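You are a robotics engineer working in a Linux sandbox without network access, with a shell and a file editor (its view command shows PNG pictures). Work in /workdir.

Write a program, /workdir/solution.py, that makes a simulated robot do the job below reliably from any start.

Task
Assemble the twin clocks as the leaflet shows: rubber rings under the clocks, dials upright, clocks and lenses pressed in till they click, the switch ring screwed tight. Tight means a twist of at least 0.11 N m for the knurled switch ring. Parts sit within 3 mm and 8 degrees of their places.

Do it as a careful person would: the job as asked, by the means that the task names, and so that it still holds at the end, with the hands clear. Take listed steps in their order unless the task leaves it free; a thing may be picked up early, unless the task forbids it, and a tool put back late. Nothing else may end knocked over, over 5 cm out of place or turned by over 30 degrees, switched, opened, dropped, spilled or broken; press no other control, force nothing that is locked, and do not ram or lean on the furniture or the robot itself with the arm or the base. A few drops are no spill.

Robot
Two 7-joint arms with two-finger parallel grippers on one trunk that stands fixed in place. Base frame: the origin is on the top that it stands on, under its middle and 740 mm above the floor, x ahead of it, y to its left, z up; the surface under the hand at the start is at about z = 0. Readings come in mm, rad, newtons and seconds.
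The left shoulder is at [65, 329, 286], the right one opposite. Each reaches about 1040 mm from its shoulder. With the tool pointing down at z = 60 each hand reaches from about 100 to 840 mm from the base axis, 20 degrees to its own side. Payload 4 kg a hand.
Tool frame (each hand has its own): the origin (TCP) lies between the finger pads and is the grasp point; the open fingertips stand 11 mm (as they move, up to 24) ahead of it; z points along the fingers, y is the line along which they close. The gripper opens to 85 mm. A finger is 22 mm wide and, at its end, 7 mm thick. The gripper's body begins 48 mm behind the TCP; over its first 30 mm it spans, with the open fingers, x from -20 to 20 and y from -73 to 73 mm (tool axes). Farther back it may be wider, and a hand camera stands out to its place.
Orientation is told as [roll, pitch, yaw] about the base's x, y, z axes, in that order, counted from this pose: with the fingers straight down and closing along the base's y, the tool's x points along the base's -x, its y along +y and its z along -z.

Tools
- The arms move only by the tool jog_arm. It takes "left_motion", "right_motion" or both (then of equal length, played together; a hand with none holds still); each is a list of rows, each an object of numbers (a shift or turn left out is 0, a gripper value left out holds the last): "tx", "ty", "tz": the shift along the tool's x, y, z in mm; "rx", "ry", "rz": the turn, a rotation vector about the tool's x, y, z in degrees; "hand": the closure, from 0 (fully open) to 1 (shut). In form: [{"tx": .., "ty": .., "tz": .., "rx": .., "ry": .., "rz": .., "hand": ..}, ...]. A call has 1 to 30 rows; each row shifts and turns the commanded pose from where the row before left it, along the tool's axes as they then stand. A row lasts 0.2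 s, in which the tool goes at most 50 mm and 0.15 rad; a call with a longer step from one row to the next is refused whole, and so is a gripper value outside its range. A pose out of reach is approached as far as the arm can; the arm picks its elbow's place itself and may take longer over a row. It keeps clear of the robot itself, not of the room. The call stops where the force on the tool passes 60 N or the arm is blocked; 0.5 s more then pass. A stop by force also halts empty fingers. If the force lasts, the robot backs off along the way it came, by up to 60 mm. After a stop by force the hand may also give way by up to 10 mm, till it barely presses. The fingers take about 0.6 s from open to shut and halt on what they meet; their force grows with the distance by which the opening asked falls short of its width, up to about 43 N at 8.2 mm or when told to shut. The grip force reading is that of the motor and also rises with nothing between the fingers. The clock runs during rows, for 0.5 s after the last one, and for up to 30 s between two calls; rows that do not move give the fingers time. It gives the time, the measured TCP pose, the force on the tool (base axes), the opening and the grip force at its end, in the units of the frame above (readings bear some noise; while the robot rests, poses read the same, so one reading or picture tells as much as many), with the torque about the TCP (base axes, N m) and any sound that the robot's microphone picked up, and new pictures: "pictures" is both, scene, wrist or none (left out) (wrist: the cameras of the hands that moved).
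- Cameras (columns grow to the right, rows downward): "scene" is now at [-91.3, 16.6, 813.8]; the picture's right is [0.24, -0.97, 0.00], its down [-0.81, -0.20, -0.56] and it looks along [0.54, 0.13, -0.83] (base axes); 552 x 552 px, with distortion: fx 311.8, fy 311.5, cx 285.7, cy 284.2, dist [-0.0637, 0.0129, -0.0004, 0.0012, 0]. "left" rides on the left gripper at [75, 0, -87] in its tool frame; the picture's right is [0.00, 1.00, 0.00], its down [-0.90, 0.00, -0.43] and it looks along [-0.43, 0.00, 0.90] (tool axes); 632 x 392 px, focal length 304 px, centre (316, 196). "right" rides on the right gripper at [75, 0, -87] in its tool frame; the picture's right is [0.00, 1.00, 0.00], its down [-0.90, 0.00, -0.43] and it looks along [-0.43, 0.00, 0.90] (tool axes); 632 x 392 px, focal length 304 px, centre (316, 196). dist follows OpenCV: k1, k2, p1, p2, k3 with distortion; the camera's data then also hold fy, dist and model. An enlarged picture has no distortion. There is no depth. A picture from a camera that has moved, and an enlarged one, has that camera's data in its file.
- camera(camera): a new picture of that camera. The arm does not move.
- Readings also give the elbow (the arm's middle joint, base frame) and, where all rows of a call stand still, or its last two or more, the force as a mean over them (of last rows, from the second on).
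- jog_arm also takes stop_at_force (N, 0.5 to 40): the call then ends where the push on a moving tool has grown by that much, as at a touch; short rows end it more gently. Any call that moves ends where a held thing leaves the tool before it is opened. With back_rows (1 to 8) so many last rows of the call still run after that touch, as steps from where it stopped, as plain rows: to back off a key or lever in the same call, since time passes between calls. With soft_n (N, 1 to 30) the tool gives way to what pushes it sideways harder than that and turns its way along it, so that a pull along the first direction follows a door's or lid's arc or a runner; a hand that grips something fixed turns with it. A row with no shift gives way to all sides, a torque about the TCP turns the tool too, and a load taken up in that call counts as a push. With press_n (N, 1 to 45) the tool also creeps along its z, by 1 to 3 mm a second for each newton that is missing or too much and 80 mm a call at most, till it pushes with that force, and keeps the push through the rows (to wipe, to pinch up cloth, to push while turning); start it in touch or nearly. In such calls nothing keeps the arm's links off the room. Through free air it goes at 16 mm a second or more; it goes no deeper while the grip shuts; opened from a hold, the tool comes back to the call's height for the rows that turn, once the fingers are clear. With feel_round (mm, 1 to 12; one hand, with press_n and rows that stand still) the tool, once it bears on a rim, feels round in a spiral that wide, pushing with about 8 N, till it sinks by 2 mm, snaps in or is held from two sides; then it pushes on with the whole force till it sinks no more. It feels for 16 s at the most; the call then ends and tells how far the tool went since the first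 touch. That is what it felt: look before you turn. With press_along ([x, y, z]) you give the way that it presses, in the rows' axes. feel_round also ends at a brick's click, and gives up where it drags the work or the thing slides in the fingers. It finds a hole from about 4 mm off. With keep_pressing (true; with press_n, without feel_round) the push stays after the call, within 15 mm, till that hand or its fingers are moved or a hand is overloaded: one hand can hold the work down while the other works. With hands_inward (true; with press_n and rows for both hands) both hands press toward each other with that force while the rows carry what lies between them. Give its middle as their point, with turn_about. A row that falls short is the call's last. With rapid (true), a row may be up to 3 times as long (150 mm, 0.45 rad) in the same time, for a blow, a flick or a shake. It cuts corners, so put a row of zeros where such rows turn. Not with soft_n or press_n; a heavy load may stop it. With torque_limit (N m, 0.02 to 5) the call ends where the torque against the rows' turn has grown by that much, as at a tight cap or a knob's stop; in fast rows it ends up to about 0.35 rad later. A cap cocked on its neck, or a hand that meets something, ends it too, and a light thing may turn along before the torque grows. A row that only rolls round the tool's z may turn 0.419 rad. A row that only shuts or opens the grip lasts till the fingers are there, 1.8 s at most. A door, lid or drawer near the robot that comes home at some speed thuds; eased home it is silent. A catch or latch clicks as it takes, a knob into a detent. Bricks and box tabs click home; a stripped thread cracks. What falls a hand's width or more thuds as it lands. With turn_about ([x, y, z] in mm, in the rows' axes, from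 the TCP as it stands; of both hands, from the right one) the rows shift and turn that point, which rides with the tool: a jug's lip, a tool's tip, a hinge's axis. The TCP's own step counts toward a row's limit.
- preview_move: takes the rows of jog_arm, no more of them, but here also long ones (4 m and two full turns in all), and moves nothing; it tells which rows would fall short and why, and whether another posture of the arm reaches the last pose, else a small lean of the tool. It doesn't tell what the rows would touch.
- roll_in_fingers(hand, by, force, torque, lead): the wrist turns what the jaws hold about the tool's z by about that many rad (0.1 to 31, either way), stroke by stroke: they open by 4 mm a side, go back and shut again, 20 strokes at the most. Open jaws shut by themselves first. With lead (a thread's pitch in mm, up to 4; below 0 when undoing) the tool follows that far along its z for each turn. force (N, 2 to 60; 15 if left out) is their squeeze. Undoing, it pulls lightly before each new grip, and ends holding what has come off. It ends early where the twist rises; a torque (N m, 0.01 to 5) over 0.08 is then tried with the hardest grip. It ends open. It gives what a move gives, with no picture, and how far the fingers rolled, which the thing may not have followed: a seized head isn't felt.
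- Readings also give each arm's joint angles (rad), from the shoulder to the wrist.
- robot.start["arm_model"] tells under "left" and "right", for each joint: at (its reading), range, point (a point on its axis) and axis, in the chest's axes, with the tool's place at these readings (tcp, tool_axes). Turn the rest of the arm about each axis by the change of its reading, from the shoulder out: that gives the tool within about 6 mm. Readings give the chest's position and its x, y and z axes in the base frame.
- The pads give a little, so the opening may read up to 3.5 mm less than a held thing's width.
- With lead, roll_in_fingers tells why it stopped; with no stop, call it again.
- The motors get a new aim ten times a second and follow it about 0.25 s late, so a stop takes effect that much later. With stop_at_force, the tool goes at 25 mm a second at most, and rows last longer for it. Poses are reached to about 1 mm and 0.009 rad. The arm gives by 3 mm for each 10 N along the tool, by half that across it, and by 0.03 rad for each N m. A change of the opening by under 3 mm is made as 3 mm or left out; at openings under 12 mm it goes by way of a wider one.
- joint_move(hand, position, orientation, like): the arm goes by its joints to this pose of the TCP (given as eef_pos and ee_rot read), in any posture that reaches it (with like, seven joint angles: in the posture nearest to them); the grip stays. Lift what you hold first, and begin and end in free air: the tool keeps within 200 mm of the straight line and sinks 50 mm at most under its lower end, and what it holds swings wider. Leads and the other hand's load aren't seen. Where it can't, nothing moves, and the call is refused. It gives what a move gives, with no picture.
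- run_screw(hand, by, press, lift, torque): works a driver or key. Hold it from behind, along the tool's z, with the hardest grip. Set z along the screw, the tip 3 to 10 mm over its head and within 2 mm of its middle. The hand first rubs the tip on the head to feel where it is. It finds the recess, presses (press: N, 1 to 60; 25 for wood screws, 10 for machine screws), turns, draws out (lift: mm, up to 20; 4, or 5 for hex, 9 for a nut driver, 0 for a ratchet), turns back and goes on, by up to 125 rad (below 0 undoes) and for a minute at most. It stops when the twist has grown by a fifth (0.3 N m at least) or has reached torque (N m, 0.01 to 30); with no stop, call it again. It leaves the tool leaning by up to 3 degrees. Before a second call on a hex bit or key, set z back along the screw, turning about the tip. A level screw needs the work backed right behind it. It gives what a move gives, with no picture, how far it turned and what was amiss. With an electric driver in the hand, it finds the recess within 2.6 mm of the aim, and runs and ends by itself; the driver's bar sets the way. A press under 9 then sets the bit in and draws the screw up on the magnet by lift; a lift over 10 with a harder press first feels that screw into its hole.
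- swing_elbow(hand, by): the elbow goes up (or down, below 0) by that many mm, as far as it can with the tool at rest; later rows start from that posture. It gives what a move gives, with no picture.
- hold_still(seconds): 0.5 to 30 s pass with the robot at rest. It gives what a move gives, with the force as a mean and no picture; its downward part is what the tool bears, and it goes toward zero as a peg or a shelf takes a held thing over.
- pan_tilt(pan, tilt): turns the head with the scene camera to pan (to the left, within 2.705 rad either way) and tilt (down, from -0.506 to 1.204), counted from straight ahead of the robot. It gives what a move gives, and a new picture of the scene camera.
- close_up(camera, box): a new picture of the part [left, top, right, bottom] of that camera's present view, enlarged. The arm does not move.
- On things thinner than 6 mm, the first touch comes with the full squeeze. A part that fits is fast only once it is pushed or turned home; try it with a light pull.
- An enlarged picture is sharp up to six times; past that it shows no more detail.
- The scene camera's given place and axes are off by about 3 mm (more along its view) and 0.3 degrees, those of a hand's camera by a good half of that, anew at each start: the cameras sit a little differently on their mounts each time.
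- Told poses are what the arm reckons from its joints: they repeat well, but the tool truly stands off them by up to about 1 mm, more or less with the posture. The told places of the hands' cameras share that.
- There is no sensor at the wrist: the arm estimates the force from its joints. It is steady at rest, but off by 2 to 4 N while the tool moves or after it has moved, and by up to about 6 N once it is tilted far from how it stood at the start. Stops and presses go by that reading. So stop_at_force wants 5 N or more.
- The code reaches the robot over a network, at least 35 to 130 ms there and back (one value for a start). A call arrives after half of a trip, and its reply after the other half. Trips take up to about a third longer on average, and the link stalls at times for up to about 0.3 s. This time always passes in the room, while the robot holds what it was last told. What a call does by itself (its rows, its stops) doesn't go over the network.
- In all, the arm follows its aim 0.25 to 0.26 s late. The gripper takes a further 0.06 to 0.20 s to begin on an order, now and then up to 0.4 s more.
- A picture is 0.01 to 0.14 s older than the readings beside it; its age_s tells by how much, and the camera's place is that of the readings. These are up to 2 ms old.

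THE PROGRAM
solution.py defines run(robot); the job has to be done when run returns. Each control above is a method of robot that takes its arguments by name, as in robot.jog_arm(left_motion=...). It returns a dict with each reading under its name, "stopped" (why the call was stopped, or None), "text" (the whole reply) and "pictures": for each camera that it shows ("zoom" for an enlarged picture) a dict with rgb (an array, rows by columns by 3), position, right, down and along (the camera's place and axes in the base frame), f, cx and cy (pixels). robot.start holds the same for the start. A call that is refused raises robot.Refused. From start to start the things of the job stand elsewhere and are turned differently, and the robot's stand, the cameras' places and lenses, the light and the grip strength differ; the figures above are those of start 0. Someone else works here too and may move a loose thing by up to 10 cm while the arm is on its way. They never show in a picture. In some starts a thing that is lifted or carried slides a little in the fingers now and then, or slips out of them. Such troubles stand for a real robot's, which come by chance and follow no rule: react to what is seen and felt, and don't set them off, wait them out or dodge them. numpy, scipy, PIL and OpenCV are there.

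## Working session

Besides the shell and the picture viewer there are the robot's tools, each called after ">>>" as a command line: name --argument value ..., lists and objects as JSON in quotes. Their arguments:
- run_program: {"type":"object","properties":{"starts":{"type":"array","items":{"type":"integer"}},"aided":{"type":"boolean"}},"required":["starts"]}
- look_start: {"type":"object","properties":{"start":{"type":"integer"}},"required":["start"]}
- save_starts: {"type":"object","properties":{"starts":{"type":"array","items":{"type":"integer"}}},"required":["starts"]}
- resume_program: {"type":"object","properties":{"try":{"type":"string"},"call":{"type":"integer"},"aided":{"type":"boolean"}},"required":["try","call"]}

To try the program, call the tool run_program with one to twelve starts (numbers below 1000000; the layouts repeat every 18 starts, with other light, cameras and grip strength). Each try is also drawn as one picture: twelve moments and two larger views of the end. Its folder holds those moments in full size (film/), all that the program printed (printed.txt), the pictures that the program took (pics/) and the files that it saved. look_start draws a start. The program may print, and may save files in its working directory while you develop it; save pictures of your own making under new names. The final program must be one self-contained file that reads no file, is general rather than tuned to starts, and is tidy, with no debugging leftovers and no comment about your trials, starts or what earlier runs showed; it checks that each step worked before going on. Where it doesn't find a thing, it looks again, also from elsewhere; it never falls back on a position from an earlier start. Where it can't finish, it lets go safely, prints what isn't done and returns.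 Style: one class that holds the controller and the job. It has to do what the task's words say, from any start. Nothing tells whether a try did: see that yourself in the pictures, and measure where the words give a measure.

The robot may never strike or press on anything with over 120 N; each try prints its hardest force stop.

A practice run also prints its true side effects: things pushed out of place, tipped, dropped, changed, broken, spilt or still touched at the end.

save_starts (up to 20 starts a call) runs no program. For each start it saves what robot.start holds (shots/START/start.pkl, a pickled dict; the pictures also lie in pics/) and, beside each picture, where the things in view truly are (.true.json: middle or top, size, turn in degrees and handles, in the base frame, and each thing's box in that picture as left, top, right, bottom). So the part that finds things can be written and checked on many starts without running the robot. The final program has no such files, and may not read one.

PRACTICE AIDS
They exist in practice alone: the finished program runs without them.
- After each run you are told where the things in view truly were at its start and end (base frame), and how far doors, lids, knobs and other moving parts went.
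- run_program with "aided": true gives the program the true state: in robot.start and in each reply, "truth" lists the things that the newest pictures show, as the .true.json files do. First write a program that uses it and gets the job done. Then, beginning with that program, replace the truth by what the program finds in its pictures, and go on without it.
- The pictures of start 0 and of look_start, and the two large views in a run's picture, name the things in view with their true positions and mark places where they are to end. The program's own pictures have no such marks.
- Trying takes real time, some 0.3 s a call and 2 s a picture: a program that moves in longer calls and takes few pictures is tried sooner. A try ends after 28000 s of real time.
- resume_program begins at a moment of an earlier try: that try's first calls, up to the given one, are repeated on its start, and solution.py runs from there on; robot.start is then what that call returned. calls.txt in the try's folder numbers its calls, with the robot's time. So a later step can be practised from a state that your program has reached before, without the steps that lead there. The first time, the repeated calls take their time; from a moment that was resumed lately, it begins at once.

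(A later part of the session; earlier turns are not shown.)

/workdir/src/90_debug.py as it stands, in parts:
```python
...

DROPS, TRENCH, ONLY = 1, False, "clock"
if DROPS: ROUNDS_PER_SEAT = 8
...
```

```bash
cd /workdir && sed -n 1,520p solution.py
```

```text
"""Assembles the twin clocks: lamp lenses, switch ring, rubber rings, clocks.

Lengths are in mm and angles in radians. A pose is a position with a rotation
matrix; a part's pose is the middle of its foot with the direction of its axis.
"""
import itertools
from types import SimpleNamespace as Record

import cv2
import numpy as np
from scipy.spatial.transform import Rotation

DEG = np.pi / 180
UP = np.array([0.0, 0.0, 1.0])
HANDS = ("left", "right")
SIDE = {"left": 1, "right": -1}

# The robot.
TOOL_DOWN = np.diag([-1.0, 1.0, -1.0])
FULL_OPENING = 85.3
TIP_REACH = ([0, 17, 34, 51, 68, 85.3], [24.1, 24.4, 23.2, 20.8, 16.7, 10.9])
PAD_HALF_WIDTH = 11.0
FINGER_THICKNESS = {0: 8.0, 8: 9.0, 18: 10.0, 30: 11.0}
CAMERA_AT = np.array([75.0, 0.0, -87.0])
CAMERA_PITCH = 25.46 * DEG
CAMERA_AXES = np.array([[0, -np.cos(CAMERA_PITCH), -np.sin(CAMERA_PITCH)],
                        [1, 0, 0],
                        [0, -np.sin(CAMERA_PITCH), np.cos(CAMERA_PITCH)]])
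CAMERA_FOCAL, CAMERA_SIZE = 304.0, np.array([632, 392])
UPPER_ARM, FOREARM, WRIST_TO_TCP = 421.0, 314.0, 310.0
SHOULDER = {hand: np.array([62.0, 330.0 * side, 286.0]) for hand, side in SIDE.items()}
COLUMN_RADIUS = 50.0
PARKING = {hand: np.array([350.0, 560.0 * side, 180.0]) for hand, side in SIDE.items()}
OPEN_LANE = 340.0
SHELF_FRONT, SHELF_UNDERSIDE, WALL_BEHIND_BOARD, WRIST_RADIUS = 440.0, 580.0, 410.0, 60.0

# The map of heights that moves are checked against.
MAP_ORIGIN, MAP_CELL, MAP_SHAPE = np.array([-200.0, -800.0]), 2.0, (550, 800)
BENCH_AREA = np.array([[-40.0, -500.0], [640.0, 660.0]])
CLUTTER_HEIGHT, HEADWAY = 70.0, 10.0
BOARD_TOP = 18.0
WOOD, MAT = np.array([180.0, 165.0, 139.0]), np.array([102.0, 132.0, 117.0])
LEAFLET_LEAN = 27 * DEG


def unit(v):
    return v / np.linalg.norm(v, axis=-1, keepdims=True)


def turn(axis, angle):
    return Rotation.from_rotvec(np.asarray(axis, float) * angle).as_matrix()


def heading(angle):
    return np.array([np.cos(angle), np.sin(angle), 0.0])


def angle_between(a, b):
    return float(np.arccos(np.clip(unit(a) @ unit(b), -1, 1)))


def wrap(angle):
    return (angle + np.pi) % (2 * np.pi) - np.pi


def swing(a, b):
    """The shortest rotation that takes direction a to direction b."""
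    axis = np.cross(a, b)
    if np.linalg.norm(axis) < 1e-9:
        axis = np.cross(a, [1.0, 0.0, 0.0] if abs(a[0]) < 0.9 else UP)
    return turn(unit(axis), angle_between(a, b))


def tip_reach(width):
    return float(np.interp(width, *TIP_REACH))


def circle(x, y, z, radius, count=36):
    angles = np.arange(count) * 2 * np.pi / count
    return np.column_stack([x + radius * np.cos(angles), y + radius * np.sin(angles), np.full(count, float(z))])


def rectangle(x0, x1, y0, y1, z):
    return np.array([[x0, y0, z], [x1, y0, z], [x1, y1, z], [x0, y1, z]], float)


def along_loops(loops, spacing):
    """Evenly spaced points on closed polygons, with their tangents."""
    points, tangents = [], []
    for loop in loops:
        sides = np.roll(loop, -1, 0) - loop
        lengths = np.linalg.norm(sides, axis=1) + 1e-9
        ends = np.cumsum(lengths)
        marks = np.arange(spacing / 2, ends[-1], spacing)
        side = np.searchsorted(ends, marks)
        tangents.append(sides[side] / lengths[side, None])
        points.append(loop[side] + tangents[-1] * (marks - ends[side] + lengths[side])[:, None])
    return np.vstack(points), np.vstack(tangents)


def lattice(xs, ys, zs):
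    return np.stack(np.meshgrid(xs, ys, zs, indexing="ij"), -1).reshape(-1, 3)


def ramp(value, zero, one):
    return np.clip((value - zero) / (one - zero), 0, 1)


def sample(image, pixels):
    """Interpolated values of a picture at pixels (..., 2); zero outside of it."""
    flat = np.asarray(pixels, np.float32).reshape(-1, 1, 2)
    values = np.concatenate([cv2.remap(image, flat[i:i + 30000], None, cv2.INTER_LINEAR)
                             for i in range(0, len(flat), 30000)])
    return values.reshape(pixels.shape[:-1] + image.shape[2:])


def flat_model(loops, **patches):
    """A thing that stands flat: its edges, and for some shades the points that have and that lack them."""
    return Record(edges=along_loops(loops, 3.0), shades=list(patches), patches=[
        (np.vstack([inside, outside]), np.r_[np.full(len(inside), 0.5 / len(inside)),
                                             np.full(len(outside), -0.5 / len(outside))])
        for inside, outside in patches.values()])


def border(*sides):
    return along_loops([rectangle(*sides)], 6.0)[0]


def on_leaflet(points):
    return points[:, :1] * [np.sin(LEAFLET_LEAN), 0, np.cos(LEAFLET_LEAN)] + points[:, 1:2] * [0, 1, 0]


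ROBOT_BLOCKS = [circle(*SHOULDER[hand][:2], 390, COLUMN_RADIUS) for hand in HANDS]
ROBOT_BLOCKS += [circle(-20, 0, 800, 50), rectangle(-20, 72, -32, 32, 90)]

# The housing's x runs from the switch to the cups, the board's and the leaflet's away from the robot.
HOLES = {"green lens": (-16.0, 36.0), "orange lens": (-16.0, 0.0), "blue lens": (-16.0, -36.0)}
CUPS = {"black clock": (50.0, 50.0), "white clock": (50.0, -50.0)}
SWITCH, RECESS = (-67.0, 0.0), (20.0, 0.0)
BAR_TOP, SWITCH_TOP, CUP_LEDGE, CUP_RIM = 77.3, 95.0, 94.0, 100.0
HOUSING_BODY = np.array([(x, y, 64.0) for x, y in ((-93, -24), (-2, -86), (72, -86), (72, 86), (-2, 86), (-93, 24))])
HOUSING_BLOCKS = ([rectangle(-93, 90, -92, 92, 26), HOUSING_BODY, rectangle(-39, -4, -54, 54, BAR_TOP),
                   circle(*SWITCH, SWITCH_TOP, 13)] + [circle(*cup, CUP_RIM, 35) for cup in CUPS.values()])
BOARD = flat_model([rectangle(-110, 110, -280, 280, BOARD_TOP)],
                   wood=(border(-102, 102, -272, 272, BOARD_TOP), border(-124, 124, -294, 294, BOARD_TOP)))
LENS_HOLDER = rectangle(-75, -45, 120, 260, 26)
LEAFLET = flat_model([on_leaflet(rectangle(0, 297, -210, 210, 0))],
                     grey=(on_leaflet(border(7, 120, -203, 203, 0)), on_leaflet(border(-10, 120, -220, 220, 0))))


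def solid(pieces, bore=0.0, marks=()):
    """A round part from convex pieces along its axis, each a shade and a profile of (radius, height)."""
    profile = np.array([corner for _, corners in pieces for corner in corners], float)
    shape = Record(bore=bore, profile=profile, radius=profile[:, 0].max(), height=profile[-1, 1], rims=[], skins={})
    shape.size = np.hypot(shape.radius, shape.height / 2)
    middle = UP * shape.height / 2
    spacing = min(shape.radius - bore, shape.height) / 5
    for shade, corners in pieces:
        shape.rims.append(np.vstack([circle(0, 0, z, r) for r, z in corners]) - middle)
        section = np.array([(bore, 0, corners[0][1]), *[(r, 0, z) for r, z in corners], (bore, 0, corners[-1][1])])
        for (r, _, z), (outward, _, upward) in zip(*along_loops([section], spacing)):
            if shade and r > 0.3:
                ring = circle(0, 0, z, r, int(np.ceil(2 * np.pi * r / spacing)))
                normals = np.column_stack([ring[:, :2] / r * upward, np.full(len(ring), -outward)])
                shape.skins.setdefault(shade, []).append(np.hstack([ring - middle, normals * spacing ** 2]))
    shape.skins = {shade: np.vstack(rings) for shade, rings in shape.skins.items()}
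    shape.corners = np.vstack(shape.rims)
    marks = [*marks, (bore, 0), (bore, shape.height)] if bore else marks
    shape.marks = [circle(0, 0, z, r) - middle for r, z in marks]
    shape.area = np.pi * (shape.radius ** 2 - bore ** 2)
    return shape


LENS_FOOT = [("dark", [(5.0, 0), (5.6, 1.2), (5.6, 10)]), (None, [(9, 10), (9, 13)])]
LENS_DOME = [(8.5, 13), (8.5, 19.4), (5, 23), (0.1, 24)]
CLOCK = solid([("metal", [(23.5, 0), (23.5, 34)]), ("metal", [(27.7, 34), (27.7, 45.5), (27, 47.9)]),
               ("metal", [(24.9, 47.9), (24.9, 48)])], marks=[(2.7, 48)])
SHAPES = {
    **{name: solid(LENS_FOOT + [(name.split()[0], LENS_DOME)]) for name in HOLES},
    "switch ring": solid([("chrome", [(15.2, 0), (15.6, 0.7), (15.6, 9.3), (15.2, 10)])], bore=10.6,
                         marks=[(15.1, 0), (15.1, 10)]),
    "rubber ring": solid([("dark", [(28, 0), (29.5, 1), (29.5, 10), (28, 11)])], bore=24.7),
    **{name: CLOCK for name in CUPS},
}

KIND = {name: name.split()[1] if name in HOLES or name in CUPS else name for name in SHAPES}

# What shows a part from afar: a shade, the band of radii that has it, the bands that are bare,
# how high that is, and the score that is worth a closer look.
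STEM_SIGN = ("colourless", (0, 7), [(15, 20)], 12, 0.8)
SIGNS = {
    **{name: [(name.split()[0], (0, 6), [(16, 22)], 15, 0.15), STEM_SIGN] for name in HOLES},
    "switch ring": [("taken", (11, 15), [(0, 6), (20, 25)], 8, 0.4), ("taken", (0, 9), [(22, 27)], 14, 0.5)],
    "rubber ring": [("dark", (23, 30), [(0, 12), (37, 42)], 6, 0.5), ("dark", (0, 26), [(36, 42)], 16, 0.4)],
    **{name: [("taken", (0, 22), [(38, 46)], 36, 0.7)] for name in CUPS},
}

# How a part is held: the width between the pads, their offset from its axis, the band of heights over its foot
# that they bear on, how high the fingertips are while it is fitted, the force that sets it in, and the tilts
# at which it may be laid down on the way to standing it up.
HOLDS = {
    "lens": Record(width=17.6, offset=0, band=(10, 19), tips=12, force=25, lying=(70, 90, 110)),
    "switch ring": Record(width=31, offset=0, band=(1, 9), tips=2, force=8, lying=(80, 90)),
    "rubber ring": Record(width=6.7, offset=26, band=(1, 10), tips=6, force=8, lying=(60, 70)),
    "clock": Record(width=56, offset=0, band=(34, 45), tips=36, force=28, lying=(70, 90, 110)),
}
NEEDLE_AT_REST = 135 * DEG
TIGHTENING_TORQUE, THREAD_PITCH = 0.2, 1.0
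BETWEEN_BORE_AND_CHAMFER = 11.2
RAKE_LENGTHS = (60, 30, 20, 10)
SKIRTING_RADIUS, SIGHTING_OFFSET = 140.0, 50.0
ROUNDS_PER_SEAT, TIME_ALLOWED = 12, 5000.0

# The leaflet's steps: where each part goes, the height at which its foot enters, and that at which it rests.
SEATS = (
    [Record(label=name, part=name, at=at, mouth=BAR_TOP, foot=67.0) for name, at in HOLES.items()]
    + [Record(label="switch ring", part="switch ring", at=SWITCH, mouth=SWITCH_TOP, foot=86.0)]
    + [Record(label="rubber ring under the " + name, part="rubber ring", at=at, mouth=CUP_RIM, foot=CUP_LEDGE + 0.5)
       for name, at in CUPS.items()]
    + [Record(label=name, part=name, at=at, mouth=CUP_LEDGE + 11.5, foot=71.0) for name, at in CUPS.items()])


def housing_model(fitted=()):
    """The housing as it looks from above with some of its seats filled."""
    filled = {seat.at: KIND[seat.part] for seat in fitted}
    rims = {hole: [(BAR_TOP, 6.0)] for hole in HOLES.values()}
    rims.update({cup: [(CUP_RIM, 33.8), (CUP_RIM - 1.4, 30.4), (CUP_LEDGE, 24.7)] for cup in CUPS.values()})
    rims[SWITCH] = [(SWITCH_TOP, 9.1)]
    tops = {"lens": [], "switch ring": [(96, 15.3)], "rubber ring": [(CUP_RIM, 33.8), (102, 29.5)],
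            "clock": [(118, 27.4), (119, 24.9)]}
    rims.update({at: tops[kind] for at, kind in filled.items()})
    loops = [circle(*at, z, radius) for at in rims for z, radius in rims[at]]
    return flat_model(
        [rectangle(-39, -4, -54, 54, BAR_TOP)] + loops,
        dim=(lattice(np.arange(-32, -6, 4), np.arange(-50, 51, 4), [BAR_TOP]), border(-53, 8, -66, 66, 66)),
        grey=tuple(along_loops([HOUSING_BODY * scale], 4.0)[0] for scale in ([0.85, 0.85, 1], [1.25, 1.25, 0.7])))


class Setback(Exception):
    """A step did not work out; the job looks again and tries anew."""


class ClockAssembler:
    def __init__(self, robot):
        self.robot = robot
        self.state = robot.start
        self.mount = {camera: np.zeros(6) for camera in HANDS + ("scene",)}
        self.gain = {camera: np.array([0.96, 1.0, 1.08], np.float32) for camera in self.mount}
        self.heights = self.airspace = np.full(MAP_SHAPE, 130, np.float32)
        self.board = self.leaflet = self.housing = self.head_view = None
        self.overview, self.earlier_overview, self.bulky = [], [], []
        self.grip = None
        self.clicked = False
        self.failed_tries, self.dead_ends = [], []
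        self.fitted = []
        self.begun, self.fastened = set(), set()
        self.last_seen = {}
        self.ring_top = 0.3 * UP
        self.hindrance = "none"

    # ------------------------------------------------------------------ arms

    def pose(self, hand):
        rotation = Rotation.from_euler("xyz", self.state[hand + "_ee_rot"]).as_matrix()
        return np.array(self.state[hand + "_eef_pos"], float), rotation @ TOOL_DOWN

    def width(self, hand):
        return self.state[hand + "_width"]

    def jog(self, hand, rows, **options):
        """Moves a hand, and listens for a part that snaps in or pops out again."""
        self.state = self.robot.jog_arm(**{hand + "_motion": rows}, **options)
        sounds = " ".join(line for line in self.state["text"].splitlines() if line.startswith("heard"))
        self.clicked = (self.clicked or "snap" in sounds) and "pop" not in sounds
        return self.state

    def open_to(self, hand, width):
        self.jog(hand, [{"hand": float(np.clip(1 - width / FULL_OPENING, 0, 1))}])

    @staticmethod
    def line(start, end, step=45.0, long_way=False):
        """Poses from start (left out) to end, straight, in steps that one row may take."""
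        (p0, r0), (p1, r1) = start, end
        lean = Rotation.from_matrix(swing(UP, r0.T @ r1[:, 2]))
        rest = lean.as_matrix().T @ r0.T @ r1
        spin = np.arctan2(rest[1, 0], rest[0, 0])
        if long_way:
            spin -= np.copysign(2 * np.pi, spin)
        angle = np.hypot(lean.magnitude(), spin)
        count = max(1, int(np.ceil(max(np.linalg.norm(p1 - p0) / step, angle / 0.14) - 1e-6)))
        return [(p0 + (p1 - p0) * t, r0 @ turn(lean.as_rotvec(), t) @ turn(UP, spin * t))
                for t in np.arange(1, count + 1) / count]

    def rows(self, hand, path):
        rows = []
        for (p0, r0), (p1, r1) in zip([self.pose(hand)] + path, path):
            step = np.r_[r0.T @ (p1 - p0), Rotation.from_matrix(r0.T @ r1).as_rotvec() / DEG]
            rows.append(dict(zip(("tx", "ty", "tz", "rx", "ry", "rz"), map(float, step))))
        return rows

    def shortfall(self, hand, path):
        """What the robot objects to in a path; empty if all of it is in reach."""
        keep = np.unique(np.linspace(0, len(path) - 1, min(len(path), 30)).round().astype(int))
        try:
            reply = self.robot.preview_move(**{hand + "_motion": self.rows(hand, [path[i] for i in keep])})
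        except self.robot.Refused as refusal:
            return str(refusal)
        return reply["text"] if "fall short" in reply["text"] else ""

    def follow(self, hand, path, **options):
        """Runs along a path; tells whether the robot stopped on the way."""
        rows = self.rows(hand, [pose for a, b in zip([self.pose(hand)] + path, path) for pose in self.line(a, b, 48)])
        for first in range(0, len(rows), 30):
            if self.jog(hand, rows[first:first + 30], **options)["stopped"]:
                return True
        return False

    def glide(self, hand, path):
        """Runs along a path on which nothing should be met."""
        if self.follow(hand, path):
            raise Setback(f"the {hand} arm was stopped on its way: {self.state['stopped']}")

    def move(self, hand, position, rotation=None, step=45.0, **options):
        start = self.pose(hand)
        end = (np.asarray(position, float), start[1] if rotation is None else rotation)
        return self.follow(hand, self.line(start, end, step), **options)

    def feel_towards(self, hand, position, rotation, step=45.0):
        """Goes on till a touch stops the tool twice at one place; tells how far short it ends."""
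        touched = None
        for force in (8, 10, 10, 10):
            stopped = self.move(hand, position, rotation, step, stop_at_force=force)
            here = self.pose(hand)[0]
            if "left the tool" in (self.state["stopped"] or ""):
                raise Setback("the part has slipped out of the fingers")
            if not stopped or touched is not None and np.linalg.norm(here - touched) < 1:
                break
            touched, step = here, 2.0
        return float(np.linalg.norm(here - position))

    def forward(self, hand, joints):
        """Tool pose, joint axes and points on them for some joint angles."""
        model = self.robot.start["arm_model"][hand]
        rotation, shift = np.eye(3), np.array(self.robot.start["chest position"], float)
        axes, points = [], []
        for axis, point, angle in zip(np.array(model["axis"]), np.array(model["point"]), joints - model["at"]):
            axes.append(rotation @ axis)
            points.append(rotation @ point + shift)
            rotation = rotation @ cv2.Rodrigues(unit(axis) * angle)[0]
            shift = points[-1] - rotation @ point
        tool = rotation @ np.array(model["tool_axes"]).T
        return rotation @ model["tcp"] + shift, tool, np.array(axes), np.array(points)

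    def postures(self, hand, position, rotation):
        """Joint angles that reach a pose, those with a high elbow and far from their ends first."""
        low, high = np.array(self.robot.start["arm_model"][hand]["range"]).T
        found = []
        for shoulder, bend, wrist in itertools.product((0.0, 0.8, 1.8), (0.8, -0.8), (-1.5, 1.5)):
            joints = np.array([shoulder, 0.3, 0.0, 1.9, 0.0, bend, wrist])
            for count in range(60):
                tcp, tool, axes, points = self.forward(hand, joints)
                error = np.r_[(position - tcp) / 300, cv2.Rodrigues(rotation @ tool.T)[0].ravel()]
                jacobian = np.vstack([np.cross(axes, tcp - points).T / 300, axes.T])
                inverse = jacobian.T @ np.linalg.inv(jacobian @ jacobian.T + 2e-3 * np.eye(6))
                wish = -((2 * joints - low - high) / (high - low)) ** 5
                wish[:3] += np.cross(axes[:3], points[3] - points[:3])[:, 2] / 1200
                change = inverse @ error + (np.eye(7) - inverse @ jacobian) @ wish * (count < 50) * 0.4
                joints = np.clip(joints + change * min(1, 0.4 / (np.abs(change).max() + 1e-9)), low, high)
            room = np.minimum(joints - low, high - joints)[[0, 1, 2, 4, 5, 6]].min()
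            if np.linalg.norm(error) < 0.015 and points[3][2] > 280:
                found.append((min(room, 0.9) + points[3][2] / 600, joints))
        return [joints for _, joints in sorted(found, key=lambda entry: -entry[0])]

    @staticmethod
    def reach_margin(hand, position, rotation):
        """A quick guess, in mm, of how well the arm's links can take up a pose."""
        wrist = position - WRIST_TO_TCP * rotation[:, 2] - SHOULDER[hand]
        distance = np.linalg.norm(wrist)
        margin = min(distance - 250, 722 - distance)
        if margin < 0:
            return margin
        along = (UPPER_ARM ** 2 - FOREARM ** 2 + distance ** 2) / (2 * distance)
        side = unit(np.cross(wrist, UP + 1e-6))
        swivel = np.linspace(-1.1, 1.1, 7)[:, None]
        outward = np.cos(swivel) * np.cross(side, wrist / distance) + np.sin(swivel) * side
        elbows = wrist / distance * along + outward * np.sqrt(UPPER_ARM ** 2 - along ** 2)
        bend = np.arccos(np.clip((wrist - elbows) @ rotation[:, 2] / FOREARM, -1, 1)).min()
        return min(margin, (1.95 - bend) * 200)

    @staticmethod
    def finger_points(width):
        """Points on the outside of both pads, in the tool's frame."""
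        return np.array([(x, side * (width / 2 + depth), tip_reach(width) - back)
                         for x in np.linspace(-PAD_HALF_WIDTH, PAD_HALF_WIDTH, 5) for side in (1, -1)
                         for back, thickness in FINGER_THICKNESS.items() for depth in (0, thickness)])

    @staticmethod
    def finger_hulls(width):
        """Convex bodies, in the tool's frame, that hold the fingers."""
        tip = tip_reach(width)
        pad, knuckle = [(12, 8, tip + 1), (12, 11, tip - 38)], [(15, 14, tip - 36), (21, 34, -48)]
        return [np.array([(x, side * (width / 2 + y), z) for half, out, z in piece
                          for x in (-half, half) for y in (-0.5, out)])
                for side in (1, -1) for piece in (pad, knuckle)]

    @staticmethod
    def hand_points(width):
        """Points on the outside of the knuckles, the hand, its camera and the wrist."""
        tip = tip_reach(width)
        knuckles = [(x * half, y * (width / 2 + out), z)
                    for half, out, z in ((14, 12, tip - 38), (14, 22, tip - 55), (20, 31, -48), (20, 31, -78))
                    for x in (-1, 0, 1) for y in (-1, -0.5, 0, 0.5, 1)]
        wrist = [(radius * np.cos(a), radius * np.sin(a), -back)
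                 for back in range(80, 330, 24) for radius in [np.interp(back, (80, 145, 320), (38, 47, 55))]
                 for a in np.arange(12) * np.pi / 6]
        camera = list(itertools.product((55, 90), (-22, 0, 22), (-75, -110)))
        camera += list(itertools.product((78,), (-46, 0, 46), (-145, -175)))
        return np.array(knuckles + wrist + camera, float)

    @staticmethod
    def load_points(grip):
        return SHAPES[grip.name].corners[::3] @ swing(UP, grip.axis).T * 1.05 + grip.centre

    def tool_points(self, width, grip=None):
        load = [self.load_points(grip)] if grip else []
        return np.vstack([self.finger_points(width), self.hand_points(width)] + load)

    def holding(self, hand):
        return self.grip if self.grip and self.grip.hand == hand else None

    def height_at(self, points, heights=None):
        cells = ((points[..., :2] - MAP_ORIGIN) / MAP_CELL).round().astype(int)
        cells = np.clip(cells, 0, np.array(MAP_SHAPE) - 1)
        return (self.heights if heights is None else heights)[cells[..., 0], cells[..., 1]]

    def clearance(self, path, points, heights):
        """The least room, along a path, of some tool points over a map."""
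        world = np.concatenate([points @ rotation.T + position for position, rotation in path])
        return float((world[:, 2] - self.height_at(world, heights)).min())

    def headroom(self, path):
        """The least room, along a path, between the wrist and the wall or the shelf on it."""
        wrists = np.array([position - WRIST_TO_TCP * rotation[:, 2] for position, rotation in path])
        room = np.maximum(SHELF_FRONT - wrists[:, 0], SHELF_UNDERSIDE - wrists[:, 2])
        if self.board is not None:
            room = np.minimum(room, WALL_BEHIND_BOARD - (wrists - [*self.board[:2], 0]) @ heading(self.board[2]))
        return float(room.min() - WRIST_RADIUS)

    def round_the_housing(self, first, last, step, long_way):
        """Like a line, but bent so that what is carried does not hang over the housing's recesses."""
        path = self.line(first, last, 0.7 * step, long_way)
        start, end = (complex(*(position[:2] - self.housing[:2])) for position, _ in (first, last))
        shares = np.arange(1, len(path) + 1) / len(path)
        spots = start * (end / start) ** shares
        spots *= np.maximum(1, SKIRTING_RADIUS * np.sqrt(np.abs(np.sin(np.pi * shares))) / np.abs(spots))
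        return [(np.r_[self.housing[:2] + [spot.real, spot.imag], position[2]], rotation)
                for spot, (position, rotation) in zip(spots, path)]

    def by_the_lane(self, first, last, step, long_way):
        """Like a line, but along the open lane with the tool upright."""
        lane = [(np.r_[OPEN_LANE, p[1:]], swing(r[:, 2], -UP) @ r) for p, r in (first, last)]
        return self.line(first, lane[0], step) + self.line(*lane, step, long_way) + self.line(lane[1], last, step)

    def routes(self, hand, goal):
        """Ways through free air to a pose, the best first."""
        start, load = self.pose(hand), self.holding(hand)
        points = self.tool_points(self.width(hand), load)
        step = 30.0 if load else 45.0
        ways = [self.round_the_housing] * bool(load) + [self.line, self.by_the_lane]
        for way, long_way in itertools.product(ways, (False, True)):
            for level in (0, 130, 160, 195, 240, 300):
                first, last = ((np.r_[p[:2], max(p[2], level)], r) for p, r in (start, goal))
                across = way(first, last, step, long_way)
                if (self.clearance(across, points, self.airspace) >= HEADWAY
                        and self.headroom([first] + across) >= min(self.headroom([start]), 0) - 4):
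                    rise = self.line(start, first, step) if first[0][2] > start[0][2] else []
                    sink = self.line(last, goal, step) if last[0][2] > goal[0][2] else []
                    yield rise + across + sink
                    break

    def change_posture(self, hand, goal):
        """High over the bench, goes by the joints into a posture that suits the goal."""
        postures = self.postures(hand, *goal)[:2]
        position = self.pose(hand)[0]
        if not postures:
            return
        self.move(hand, np.r_[position[:2], max(position[2], 190)])
        self.move(hand, [290, position[1], 230])
        if self.pose(hand)[0][2] < 200 or self.pose(hand)[0][0] > 330:
            return
        stage = [290 + min(0, WRIST_TO_TCP * goal[1][0, 2]) / 2, goal[0][1], 240]
        angles = Rotation.from_matrix(turn(UP, 1e-4) @ turn([1, 0, 0], 1e-4) @ goal[1] @ TOOL_DOWN).as_euler("xyz")
        for joints in postures:
            try:
                self.state = self.robot.joint_move(hand=hand, position=list(map(float, stage)),
                                                   orientation=angles.tolist(), like=joints.tolist())
                return
            except self.robot.Refused:
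                continue

    def travel(self, hand, position, rotation, then=(), insist=True):
        """Goes through free air to a pose from which the poses in `then` are in reach too."""
        goal = (np.asarray(position, float), rotation)
        onward = [pose for a, b in zip([goal, *then], then) for pose in self.line(a, b)]
        for changed in (False, True):
            objections = []
            for path in self.routes(hand, goal):
                objections.append(self.shortfall(hand, path + onward))
                if not objections[-1]:
                    self.glide(hand, path)
                    return True
                if "no clear posture" in objections[-1]:
                    return False
            if changed or not insist or not objections:
                return False
            self.change_posture(hand, goal)

    def park(self, hand):
        """Takes a hand out to its side, unfolding a shoulder that has gone over the top."""
        goal = (PARKING[hand], turn(UP, SIDE[hand] * 70 * DEG) @ TOOL_DOWN)
```

```bash
cd /workdir && sed -i 's/^DROPS, TRENCH, ONLY = 1,/DROPS, TRENCH, ONLY = 0,/' src/90_debug.py && grep -n "DROPS, TRENCH" src/90_debug.py; cp solution.py final_v41.py; grep -n -i "truth\|debug\|open(\|pickle\|log(" solution.py
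```

```text
65:DROPS, TRENCH, ONLY = 0, False, "clock"
646:        mat = colours[(np.log(colours + 1.0) @ [-0.5, 1, -0.5] > 0.14) & (colours[:, 1] > 50)]
656:        return np.log(np.minimum(view.image * gain, 250 * gain.min()) + np.float32(12))
663:        dark = ramp(light, np.log(95), np.log(65))
671:            "dim": ramp(light, np.log(130), np.log(100)) * ramp(np.hypot(warm, cold), 0.2, 0.12),
674:            "grey": plain * ramp(light, np.log(60), np.log(80)),
```

>>> run_program --starts '[1008,1009,1010,1011,1012,1013,1014,1015,1016,1017,1018,1019]'

```text
start 1008: the program ran to its end; ended at 867 s after 577 calls; force stops 0; side effects: none; picture: runs/041_start1008/film.png
truly, at the start (base frame, mm): clock housing middle [319.0, 150.0, 59.0], turned -90.0 degrees; rubber mounting ring middle [411.0, 402.0, 24.0], turned 107.0 degrees; rubber mounting ring middle [361.0, 293.0, 24.0], turned -90.0 degrees; green lamp lens middle [261.0, 340.0, 30.0], turned -90.0 degrees; orange lamp lens middle [326.0, 361.0, 30.0], turned 124.0 degrees; black speedometer middle [345.0, -94.0, 42.0], turned -141.0 degrees; white rev counter middle [366.0, 5.0, 42.0], turned -115.0 degrees; knurled switch ring middle [266.0, -30.0, 23.0], turned -90.0 degrees; clock parts board middle [321.0, 150.0, 13.0], turned -90.0 degrees; clocks leaflet middle [580.0, 183.0, 133.0], turned -88.0 degrees; water tub middle [516.0, 650.0, 28.0], turned -90.0 degrees
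truly, at the end (base frame, mm): clock housing middle [319.0, 150.0, 59.0], turned -90.0 degrees; rubber mounting ring middle [369.0, 101.0, 100.0], turned -119.0 degrees; rubber mounting ring middle [368.0, 201.0, 100.0], turned -88.0 degrees; green lamp lens middle [303.0, 186.0, 79.0], turned -7.0 degrees; orange lamp lens middle [303.0, 150.0, 79.0], turned -145.0 degrees; blue lamp lens middle [303.0, 114.0, 79.0], turned -93.0 degrees; black speedometer middle [369.0, 200.0, 95.0], turned -89.0 degrees; white rev counter middle [369.0, 100.0, 95.0], turned -90.0 degrees; knurled switch ring middle [252.0, 150.0, 91.0], turned -117.0 degrees; yellow duster middle [359.0, -393.0, 22.0], its own corners [[418.0, -370.0, 5.0], [465.0, -434.0, 17.0], [309.0, -335.0, 43.0], [354.0, -303.0, 1.0]], 20% lying open; water tub middle [516.0, 650.0, 28.0], turned -90.0 degrees; clock parts board middle [321.0, 150.0, 13.0], turned -90.0 degrees; clocks leaflet middle [580.0, 183.0, 133.0], turned -88.0 degrees
The twin clocks are assembled.

start 1009: the program ran to its end; ended at 453 s after 312 calls; force stops 0; side effects: none; picture: runs/041_start1009/film.png
truly, at the start (base frame, mm): clock housing middle [319.0, 50.0, 59.0], turned -90.0 degrees; rubber mounting ring middle [317.0, 300.0, 24.0], turned -7.0 degrees; rubber mounting ring middle [405.0, 210.0, 24.0], turned 53.0 degrees; green lamp lens middle [261.0, 240.0, 30.0], turned -90.0 degrees; orange lamp lens middle [330.0, 212.0, 30.0], turned 90.0 degrees; blue lamp lens middle [175.0, 286.0, 12.0], turned -112.0 degrees; black speedometer middle [371.0, -194.0, 42.0], turned 28.0 degrees; white rev counter middle [366.0, -95.0, 42.0], turned -115.0 degrees; knurled switch ring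 middle [266.0, -130.0, 23.0], turned -90.0 degrees; clocks leaflet middle [593.0, 95.0, 133.0], turned -91.0 degrees; clock parts board middle [321.0, 50.0, 13.0], turned -90.0 degrees
truly, at the end (base frame, mm): clock housing middle [319.0, 50.0, 59.0], turned -90.0 degrees; rubber mounting ring middle [369.0, 100.0, 100.0], turned -35.0 degrees; rubber mounting ring middle [369.0, 0.0, 100.0], turned -36.0 degrees; orange lamp lens middle [303.0, 50.0, 79.0], turned 0.0 degrees; blue lamp lens middle [303.0, 14.0, 79.0], turned -112.0 degrees; black speedometer middle [369.0, 100.0, 95.0], turned -90.0 degrees; white rev counter middle [369.0, 0.0, 95.0], turned -90.0 degrees; knurled switch ring middle [252.0, 50.0, 91.0], turned -88.0 degrees; yellow duster middle [359.0, -493.0, 22.0], its own corners [[418.0, -470.0, 5.0], [465.0, -534.0, 17.0], [309.0, -435.0, 43.0], [354.0, -403.0, 1.0]], 20% lying open; water tub middle [516.0, 550.0, 28.0], turned -90.0 degrees
The twin clocks are assembled.

start 1010: the program ran to its end; ended at 559 s after 367 calls; force stops 0; side effects: none; picture: runs/041_start1010/film.png
truly, at the start (base frame, mm): clock housing middle [319.0, 50.0, 59.0], turned -90.0 degrees; rubber mounting ring middle [361.0, 285.0, 24.0], turned -90.0 degrees; rubber mounting ring middle [361.0, 193.0, 24.0], turned -90.0 degrees; green lamp lens middle [195.0, 220.0, 9.0], turned 99.0 degrees; orange lamp lens middle [193.0, 191.0, 9.0], turned -89.0 degrees; blue lamp lens middle [261.0, 285.0, 30.0], turned -90.0 degrees; black speedometer middle [410.0, -200.0, 42.0], turned 141.0 degrees; white rev counter middle [415.0, -94.0, 42.0], turned 116.0 degrees; knurled switch ring middle [266.0, -130.0, 23.0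], turned -90.0 degrees; clock parts board middle [321.0, 50.0, 13.0], turned -90.0 degrees; clocks leaflet middle [598.0, 56.0, 133.0], turned -95.0 degrees
truly, at the end (base frame, mm): clock housing middle [319.0, 50.0, 59.0], turned -90.0 degrees; rubber mounting ring middle [370.0, 100.0, 100.0], turned -90.0 degrees; rubber mounting ring middle [369.0, 0.0, 100.0], turned -86.0 degrees; green lamp lens middle [303.0, 86.0, 79.0], turned 171.0 degrees; orange lamp lens middle [303.0, 50.0, 79.0], turned 76.0 degrees; blue lamp lens middle [303.0, 14.0, 79.0], turned -89.0 degrees; black speedometer middle [369.0, 100.0, 95.0], turned -90.0 degrees; white rev counter middle [369.0, 0.0, 95.0], turned -90.0 degrees; knurled switch ring middle [252.0, 50.0, 91.0], turned -90.0 degrees; yellow duster middle [359.0, -493.0, 22.0], its own corners [[418.0, -470.0, 5.0], [465.0, -534.0, 17.0], [309.0, -435.0, 43.0], [354.0, -403.0, 1.0]], 20% lying open; water tub middle [516.0, 550.0, 28.0], turned -90.0 degrees
The twin clocks are assembled.

start 1011: the program ran to its end; ended at 520 s after 387 calls; force stops 0; side effects: none; picture: runs/041_start1011/film.png
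truly, at the start (base frame, mm): clock housing middle [319.0, 150.0, 59.0], turned -90.0 degrees; rubber mounting ring middle [361.0, 385.0, 24.0], turned -90.0 degrees; rubber mounting ring middle [361.0, 293.0, 24.0], turned -90.0 degrees; green lamp lens middle [222.0, 316.0, 30.0], turned -88.0 degrees; orange lamp lens middle [295.0, 329.0, 30.0], turned 93.0 degrees; blue lamp lens middle [214.0, 387.0, 30.0], turned 89.0 degrees; black speedometer middle [394.0, -95.0, 42.0], turned -53.0 degrees; white rev counter middle [413.0, 6.0, 42.0], turned 3.0 degrees; knurled switch ring middle [266.0, -30.0, 23.0], turned -90.0 degrees; clocks leaflet middle [574.0, 182.0, 133.0], turned -90.0 degrees; clock parts board middle [321.0, 150.0, 13.0], turned -90.0 degrees
truly, at the end (base frame, mm): clock housing middle [319.0, 150.0, 59.0], turned -90.0 degrees; rubber mounting ring middle [369.0, 200.0, 100.0], turned -90.0 degrees; rubber mounting ring middle [369.0, 100.0, 100.0], turned -112.0 degrees; green lamp lens middle [303.0, 186.0, 79.0], turned 137.0 degrees; orange lamp lens middle [303.0, 150.0, 79.0], turned 2.0 degrees; blue lamp lens middle [303.0, 114.0, 79.0], turned 55.0 degrees; black speedometer middle [369.0, 200.0, 95.0], turned -90.0 degrees; white rev counter middle [369.0, 100.0, 95.0], turned -89.0 degrees; knurled switch ring middle [252.0, 150.0, 91.0], turned -119.0 degrees; yellow duster middle [359.0, -393.0, 22.0], its own corners [[418.0, -370.0, 5.0], [465.0, -434.0, 17.0], [309.0, -335.0, 43.0], [354.0, -303.0, 1.0]], 20% lying open; water tub middle [516.0, 650.0, 28.0], turned -90.0 degrees; clock parts board middle [321.0, 150.0, 13.0], turned -90.0 degrees; clocks leaflet middle [574.0, 182.0, 133.0], turned -90.0 degrees
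The twin clocks are assembled.

start 1012: the program ran to its end; ended at 533 s after 376 calls; force stops 0; side effects: none; picture: runs/041_start1012/film.png
truly, at the start (base frame, mm): clock housing middle [319.0, 0.0, 59.0], turned -90.0 degrees; rubber mounting ring middle [399.0, 237.0, 24.0], turned 86.0 degrees; rubber mounting ring middle [361.0, 143.0, 24.0], turned -90.0 degrees; green lamp lens middle [300.0, 169.0, 30.0], turned -172.0 degrees; orange lamp lens middle [216.0, 192.0, 30.0], turned 150.0 degrees; blue lamp lens middle [261.0, 235.0, 30.0], turned -90.0 degrees; black speedometer middle [343.0, -250.0, 42.0], turned 154.0 degrees; white rev counter middle [366.0, -145.0, 42.0], turned -115.0 degrees; knurled switch ring middle [266.0, -180.0, 23.0], turned -90.0 degrees; clocks leaflet middle [564.0, -71.0, 133.0], turned -86.0 degrees; clock parts board middle [321.0, 0.0, 13.0], turned -90.0 degrees
truly, at the end (base frame, mm): clock housing middle [319.0, 0.0, 59.0], turned -90.0 degrees; rubber mounting ring middle [369.0, -50.0, 100.0], turned -3.0 degrees; rubber mounting ring middle [369.0, 51.0, 100.0], turned -29.0 degrees; green lamp lens middle [303.0, 36.0, 79.0], turned 58.0 degrees; orange lamp lens middle [303.0, 0.0, 79.0], turned 60.0 degrees; blue lamp lens middle [303.0, -36.0, 79.0], turned -121.0 degrees; black speedometer middle [369.0, 50.0, 95.0], turned -90.0 degrees; white rev counter middle [369.0, -50.0, 95.0], turned -90.0 degrees; knurled switch ring middle [252.0, 0.0, 91.0], turned -67.0 degrees; yellow duster middle [359.0, -543.0, 22.0], its own corners [[418.0, -520.0, 5.0], [465.0, -584.0, 17.0], [309.0, -485.0, 43.0], [354.0, -453.0, 1.0]], 20% lying open; water tub middle [516.0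, 500.0, 28.0], turned -90.0 degrees
The twin clocks are assembled.

start 1013: the program ran to its end; ended at 460 s after 310 calls; force stops 0; side effects: none; picture: runs/041_start1013/film.png
truly, at the start (base frame, mm): clock housing middle [319.0, 50.0, 59.0], turned -90.0 degrees; rubber mounting ring middle [381.0, 292.0, 24.0], turned -78.0 degrees; rubber mounting ring middle [361.0, 193.0, 24.0], turned -90.0 degrees; green lamp lens middle [216.0, 229.0, 30.0], turned 87.0 degrees; orange lamp lens middle [289.0, 195.0, 30.0], turned -173.0 degrees; blue lamp lens middle [261.0, 285.0, 30.0], turned -90.0 degrees; black speedometer middle [348.0, -189.0, 42.0], turned -102.0 degrees; white rev counter middle [428.0, -112.0, 42.0], turned -13.0 degrees; knurled switch ring middle [266.0, -130.0, 23.0], turned -90.0 degrees; clocks leaflet middle [589.0, 55.0, 133.0], turned -93.0 degrees; clock parts board middle [321.0, 50.0, 13.0], turned -90.0 degrees; water tub middle [516.0, 550.0, 28.0], turned -90.0 degrees
truly, at the end (base frame, mm): clock housing middle [319.0, 50.0, 59.0], turned -90.0 degrees; rubber mounting ring middle [369.0, 100.0, 100.0], turned -74.0 degrees; rubber mounting ring middle [369.0, 0.0, 100.0], turned -90.0 degrees; green lamp lens middle [303.0, 86.0, 79.0], turned -2.0 degrees; orange lamp lens middle [303.0, 50.0, 79.0], turned 96.0 degrees; blue lamp lens middle [303.0, 14.0, 79.0], turned -91.0 degrees; black speedometer middle [369.0, 100.0, 95.0], turned -90.0 degrees; white rev counter middle [369.0, 0.0, 95.0], turned -91.0 degrees; knurled switch ring middle [252.0, 50.0, 91.0], turned -61.0 degrees; yellow duster middle [359.0, -493.0, 22.0], its own corners [[418.0, -470.0, 5.0], [465.0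, -534.0, 17.0], [309.0, -435.0, 43.0], [354.0, -403.0, 1.0]], 20% lying open; water tub middle [516.0, 550.0, 28.0], turned -90.0 degrees
The twin clocks are assembled.

start 1014: the program ran to its end; ended at 565 s after 403 calls; force stops 0; side effects: none; picture: runs/041_start1014/film.png
truly, at the start (base frame, mm): clock housing middle [294.0, 35.0, 59.0], turned 75.0 degrees; rubber mounting ring middle [339.0, 280.0, 24.0], turned 149.0 degrees; rubber mounting ring middle [384.0, 197.0, 24.0], turned 177.0 degrees; green lamp lens middle [223.0, 245.0, 30.0], turned -92.0 degrees; orange lamp lens middle [222.0, 200.0, 30.0], turned -92.0 degrees; blue lamp lens middle [131.0, 287.0, 12.0], turned -123.0 degrees; black speedometer middle [229.0, -195.0, 42.0], turned 13.0 degrees; white rev counter middle [424.0, -163.0, 27.0], turned 92.0 degrees; knurled switch ring middle [217.0, -125.0, 23.0], turned -92.0 degrees; clocks leaflet middle [549.0, 162.0, 133.0], turned -85.0 degrees; clock parts board middle [277.0, 53.0, 13.0], turned -92.0 degrees
truly, at the end (base frame, mm): clock housing middle [295.0, 35.0, 59.0], turned 75.0 degrees; rubber mounting ring middle [234.0, -1.0, 100.0], turned -117.0 degrees; rubber mounting ring middle [259.0, 97.0, 100.0], turned 178.0 degrees; green lamp lens middle [301.0, -4.0, 79.0], turned -94.0 degrees; orange lamp lens middle [310.0, 31.0, 79.0], turned -61.0 degrees; blue lamp lens middle [320.0, 66.0, 79.0], turned -79.0 degrees; black speedometer middle [234.0, 0.0, 95.0], turned 75.0 degrees; white rev counter middle [259.0, 96.0, 95.0], turned 75.0 degrees; knurled switch ring middle [360.0, 18.0, 91.0], turned -91.0 degrees; yellow duster middle [309.0, -493.0, 22.0], its own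 corners [[368.0, -470.0, 5.0], [415.0, -534.0, 17.0], [259.0, -435.0, 43.0], [304.0, -403.0, 1.0]], 20% lying open; water tub middle [466.0, 550.0, 28.0], turned -90.0 degrees
The twin clocks are assembled.

start 1015: the program ran to its end; ended at 515 s after 377 calls; force stops 0; side effects: none; picture: runs/041_start1015/film.png
truly, at the start (base frame, mm): clock housing middle [319.0, 100.0, 59.0], turned -90.0 degrees; rubber mounting ring middle [425.0, 341.0, 24.0], turned 117.0 degrees; rubber mounting ring middle [361.0, 243.0, 24.0], turned -90.0 degrees; green lamp lens middle [309.0, 344.0, 30.0], turned -165.0 degrees; orange lamp lens middle [296.0, 303.0, 30.0], turned 44.0 degrees; blue lamp lens middle [199.0, 301.0, 12.0], turned -140.0 degrees; black speedometer middle [309.0, -148.0, 42.0], turned 80.0 degrees; white rev counter middle [464.0, -44.0, 30.0], turned 160.0 degrees; knurled switch ring middle [266.0, -80.0, 23.0], turned -90.0 degrees; clocks leaflet middle [586.0, 104.0, 133.0], turned -89.0 degrees; clock parts board middle [321.0, 100.0, 13.0], turned -90.0 degrees; yellow duster middle [359.0, -443.0, 22.0], its own corners [[418.0, -420.0, 5.0], [465.0, -484.0, 17.0], [309.0, -385.0, 43.0], [354.0, -353.0, 1.0]], 20% lying open
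truly, at the end (base frame, mm): clock housing middle [319.0, 100.0, 59.0], turned -90.0 degrees; rubber mounting ring middle [369.0, 50.0, 100.0], turned 87.0 degrees; rubber mounting ring middle [370.0, 150.0, 100.0], turned -90.0 degrees; green lamp lens middle [303.0, 136.0, 79.0], turned -134.0 degrees; orange lamp lens middle [303.0, 100.0, 79.0], turned -16.0 degrees; blue lamp lens middle [303.0, 64.0, 79.0], turned -141.0 degrees; black speedometer middle [369.0, 150.0, 95.0], turned -91.0 degrees; white rev counter middle [369.0, 50.0, 95.0], turned -90.0 degrees; knurled switch ring middle [252.0, 100.0, 91.0], turned -90.0 degrees; yellow duster middle [359.0, -443.0, 22.0], its own corners [[418.0, -420.0, 5.0], [465.0, -484.0, 17.0], [309.0, -385.0, 43.0], [354.0, -353.0, 1.0]], 20% lying open; water tub middle [516.0, 600.0, 28.0], turned -90.0 degrees
The twin clocks are assembled.

start 1016: the program ran to its end; ended at 680 s after 489 calls; force stops 0; side effects: none; picture: runs/041_start1016/film.png
truly, at the start (base frame, mm): clock housing middle [267.0, 62.0, 59.0], turned -85.0 degrees; rubber mounting ring middle [255.0, 310.0, 24.0], turned -40.0 degrees; rubber mounting ring middle [370.0, 245.0, 21.0], turned 9.0 degrees; green lamp lens middle [261.0, 226.0, 30.0], turned 154.0 degrees; orange lamp lens middle [135.0, 194.0, 12.0], turned -130.0 degrees; blue lamp lens middle [149.0, 258.0, 30.0], turned -58.0 degrees; black speedometer middle [306.0, -187.0, 42.0], turned 23.0 degrees; white rev counter middle [326.0, -79.0, 42.0], turned -110.0 degrees; knurled switch ring middle [229.0, -122.0, 23.0], turned -85.0 degrees; clocks leaflet middle [537.0, 73.0, 133.0], turned -85.0 degrees; clock parts board middle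 [269.0, 62.0, 13.0], turned -85.0 degrees; yellow duster middle [309.0, -443.0, 22.0], its own corners [[368.0, -420.0, 5.0], [415.0, -484.0, 17.0], [259.0, -385.0, 43.0], [304.0, -353.0, 1.0]], 20% lying open
truly, at the end (base frame, mm): clock housing middle [267.0, 62.0, 59.0], turned -85.0 degrees; rubber mounting ring middle [313.0, 116.0, 100.0], turned -69.0 degrees; rubber mounting ring middle [321.0, 16.0, 100.0], turned -26.0 degrees; green lamp lens middle [249.0, 97.0, 79.0], turned 65.0 degrees; orange lamp lens middle [251.0, 61.0, 79.0], turned -130.0 degrees; blue lamp lens middle [254.0, 25.0, 79.0], turned -109.0 degrees; black speedometer middle [313.0, 116.0, 95.0], turned -87.0 degrees; white rev counter middle [321.0, 16.0, 95.0], turned -86.0 degrees; knurled switch ring middle [201.0, 57.0, 91.0], turned -55.0 degrees; yellow duster middle [309.0, -443.0, 22.0], its own corners [[368.0, -420.0, 5.0], [415.0, -484.0, 17.0], [259.0, -385.0, 43.0], [304.0, -353.0, 1.0]], 20% lying open; water tub middle [466.0, 600.0, 28.0], turned -90.0 degrees
The twin clocks are assembled.

start 1017: the program ran to its end; ended at 580 s after 455 calls; force stops 0; side effects: none; picture: runs/041_start1017/film.png
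truly, at the start (base frame, mm): clock housing middle [269.0, 150.0, 59.0], turned -90.0 degrees; rubber mounting ring middle [311.0, 385.0, 24.0], turned -90.0 degrees; rubber mounting ring middle [311.0, 293.0, 24.0], turned -90.0 degrees; green lamp lens middle [185.0, 342.0, 30.0], turned -169.0 degrees; orange lamp lens middle [211.0, 295.0, 30.0], turned -90.0 degrees; blue lamp lens middle [211.0, 385.0, 30.0], turned -90.0 degrees; black speedometer middle [316.0, -75.0, 42.0], turned -70.0 degrees; white rev counter middle [409.0, 10.0, 31.0], turned -180.0 degrees; knurled switch ring middle [216.0, -30.0, 23.0], turned -90.0 degrees; clocks leaflet middle [549.0, 163.0, 133.0], turned -96.0 degrees; water tub middle [466.0, 650.0, 28.0], turned -90.0 degrees; clock parts board middle [271.0, 150.0, 13.0], turned -90.0 degrees
truly, at the end (base frame, mm): clock housing middle [269.0, 150.0, 59.0], turned -90.0 degrees; rubber mounting ring middle [319.0, 200.0, 100.0], turned -89.0 degrees; rubber mounting ring middle [319.0, 101.0, 100.0], turned -89.0 degrees; green lamp lens middle [253.0, 186.0, 79.0], turned -170.0 degrees; orange lamp lens middle [253.0, 150.0, 79.0], turned -180.0 degrees; blue lamp lens middle [253.0, 114.0, 79.0], turned -86.0 degrees; black speedometer middle [319.0, 200.0, 95.0], turned -90.0 degrees; white rev counter middle [319.0, 100.0, 95.0], turned -90.0 degrees; knurled switch ring middle [202.0, 150.0, 91.0], turned -110.0 degrees; water tub middle [466.0, 650.0, 28.0], turned -90.0 degrees; yellow duster middle [309.0, -393.0, 22.0], its own corners [[368.0, -370.0, 5.0], [415.0, -434.0, 17.0], [259.0, -335.0, 43.0], [304.0, -303.0, 1.0]], 20% lying open; clock parts board middle [271.0, 150.0, 13.0], turned -90.0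 degrees
The twin clocks are assembled.

start 1018: the program ran to its end; ended at 473 s after 308 calls; force stops 0; side effects: none; picture: runs/041_start1018/film.png
truly, at the start (base frame, mm): clock housing middle [269.0, 0.0, 59.0], turned -90.0 degrees; rubber mounting ring middle [335.0, 246.0, 24.0], turned -84.0 degrees; rubber mounting ring middle [370.0, 154.0, 24.0], turned -42.0 degrees; green lamp lens middle [211.0, 190.0, 30.0], turned -90.0 degrees; orange lamp lens middle [253.0, 185.0, 30.0], turned -151.0 degrees; blue lamp lens middle [139.0, 237.0, 12.0], turned 73.0 degrees; black speedometer middle [316.0, -225.0, 42.0], turned -70.0 degrees; white rev counter middle [316.0, -145.0, 42.0], turned -115.0 degrees; knurled switch ring middle [216.0, -180.0, 23.0], turned -90.0 degrees; clocks leaflet middle [531.0, 28.0, 133.0], turned -92.0 degrees; clock parts board middle [271.0, 0.0, 13.0], turned -90.0 degrees
truly, at the end (base frame, mm): clock housing middle [269.0, 0.0, 59.0], turned -90.0 degrees; rubber mounting ring middle [319.0, 51.0, 100.0], turned -143.0 degrees; rubber mounting ring middle [319.0, -50.0, 100.0], turned -41.0 degrees; green lamp lens middle [253.0, 36.0, 79.0], turned -178.0 degrees; orange lamp lens middle [253.0, 0.0, 79.0], turned 119.0 degrees; blue lamp lens middle [253.0, -36.0, 79.0], turned 73.0 degrees; black speedometer middle [319.0, 50.0, 95.0], turned -89.0 degrees; white rev counter middle [319.0, -50.0, 95.0], turned -90.0 degrees; knurled switch ring middle [202.0, 0.0, 91.0], turned -90.0 degrees; yellow duster middle [309.0, -543.0, 22.0], its own corners [[368.0, -520.0, 5.0], [415.0, -584.0, 17.0], [259.0, -485.0, 43.0], [304.0, -453.0, 1.0]], 20% lying open; water tub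 middle [466.0, 500.0, 28.0], turned -90.0 degrees
The twin clocks are assembled.

start 1019: the program ran to its end; ended at 555 s after 383 calls; force stops 0; side effects: none; picture: runs/041_start1019/film.png
truly, at the start (base frame, mm): clock housing middle [319.0, 150.0, 59.0], turned -90.0 degrees; rubber mounting ring middle [361.0, 385.0, 24.0], turned -90.0 degrees; rubber mounting ring middle [439.0, 361.0, 20.0], turned -172.0 degrees; green lamp lens middle [291.0, 356.0, 30.0], turned 75.0 degrees; orange lamp lens middle [298.0, 299.0, 30.0], turned -62.0 degrees; blue lamp lens middle [150.0, 353.0, 9.0], turned 99.0 degrees; black speedometer middle [379.0, -97.0, 42.0], turned -84.0 degrees; white rev counter middle [366.0, 5.0, 42.0], turned -115.0 degrees; knurled switch ring middle [266.0, -30.0, 23.0], turned -90.0 degrees; clocks leaflet middle [569.0, 42.0, 133.0], turned -88.0 degrees; water tub middle [516.0, 650.0, 28.0], turned -90.0 degrees; clock parts board middle [321.0, 150.0, 13.0], turned -90.0 degrees
truly, at the end (base frame, mm): clock housing middle [318.0, 149.0, 59.0], turned -90.0 degrees; rubber mounting ring middle [368.0, 99.0, 100.0], turned -151.0 degrees; rubber mounting ring middle [369.0, 199.0, 100.0], turned -130.0 degrees; orange lamp lens middle [302.0, 149.0, 79.0], turned -151.0 degrees; blue lamp lens middle [303.0, 113.0, 79.0], turned -65.0 degrees; black speedometer middle [368.0, 199.0, 95.0], turned -89.0 degrees; white rev counter middle [369.0, 99.0, 95.0], turned -89.0 degrees; knurled switch ring middle [251.0, 149.0, 91.0], turned -119.0 degrees; yellow duster middle [359.0, -393.0, 22.0], its own corners [[418.0, -370.0, 5.0], [465.0, -434.0, 17.0], [309.0, -335.0, 43.0], [354.0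, -303.0, 1.0]], 20% lying open; water tub middle [516.0, 650.0, 28.0], turned -90.0 degrees; clock parts board middle [321.0, 150.0, 13.0], turned -90.0 degrees
The twin clocks are assembled.
```

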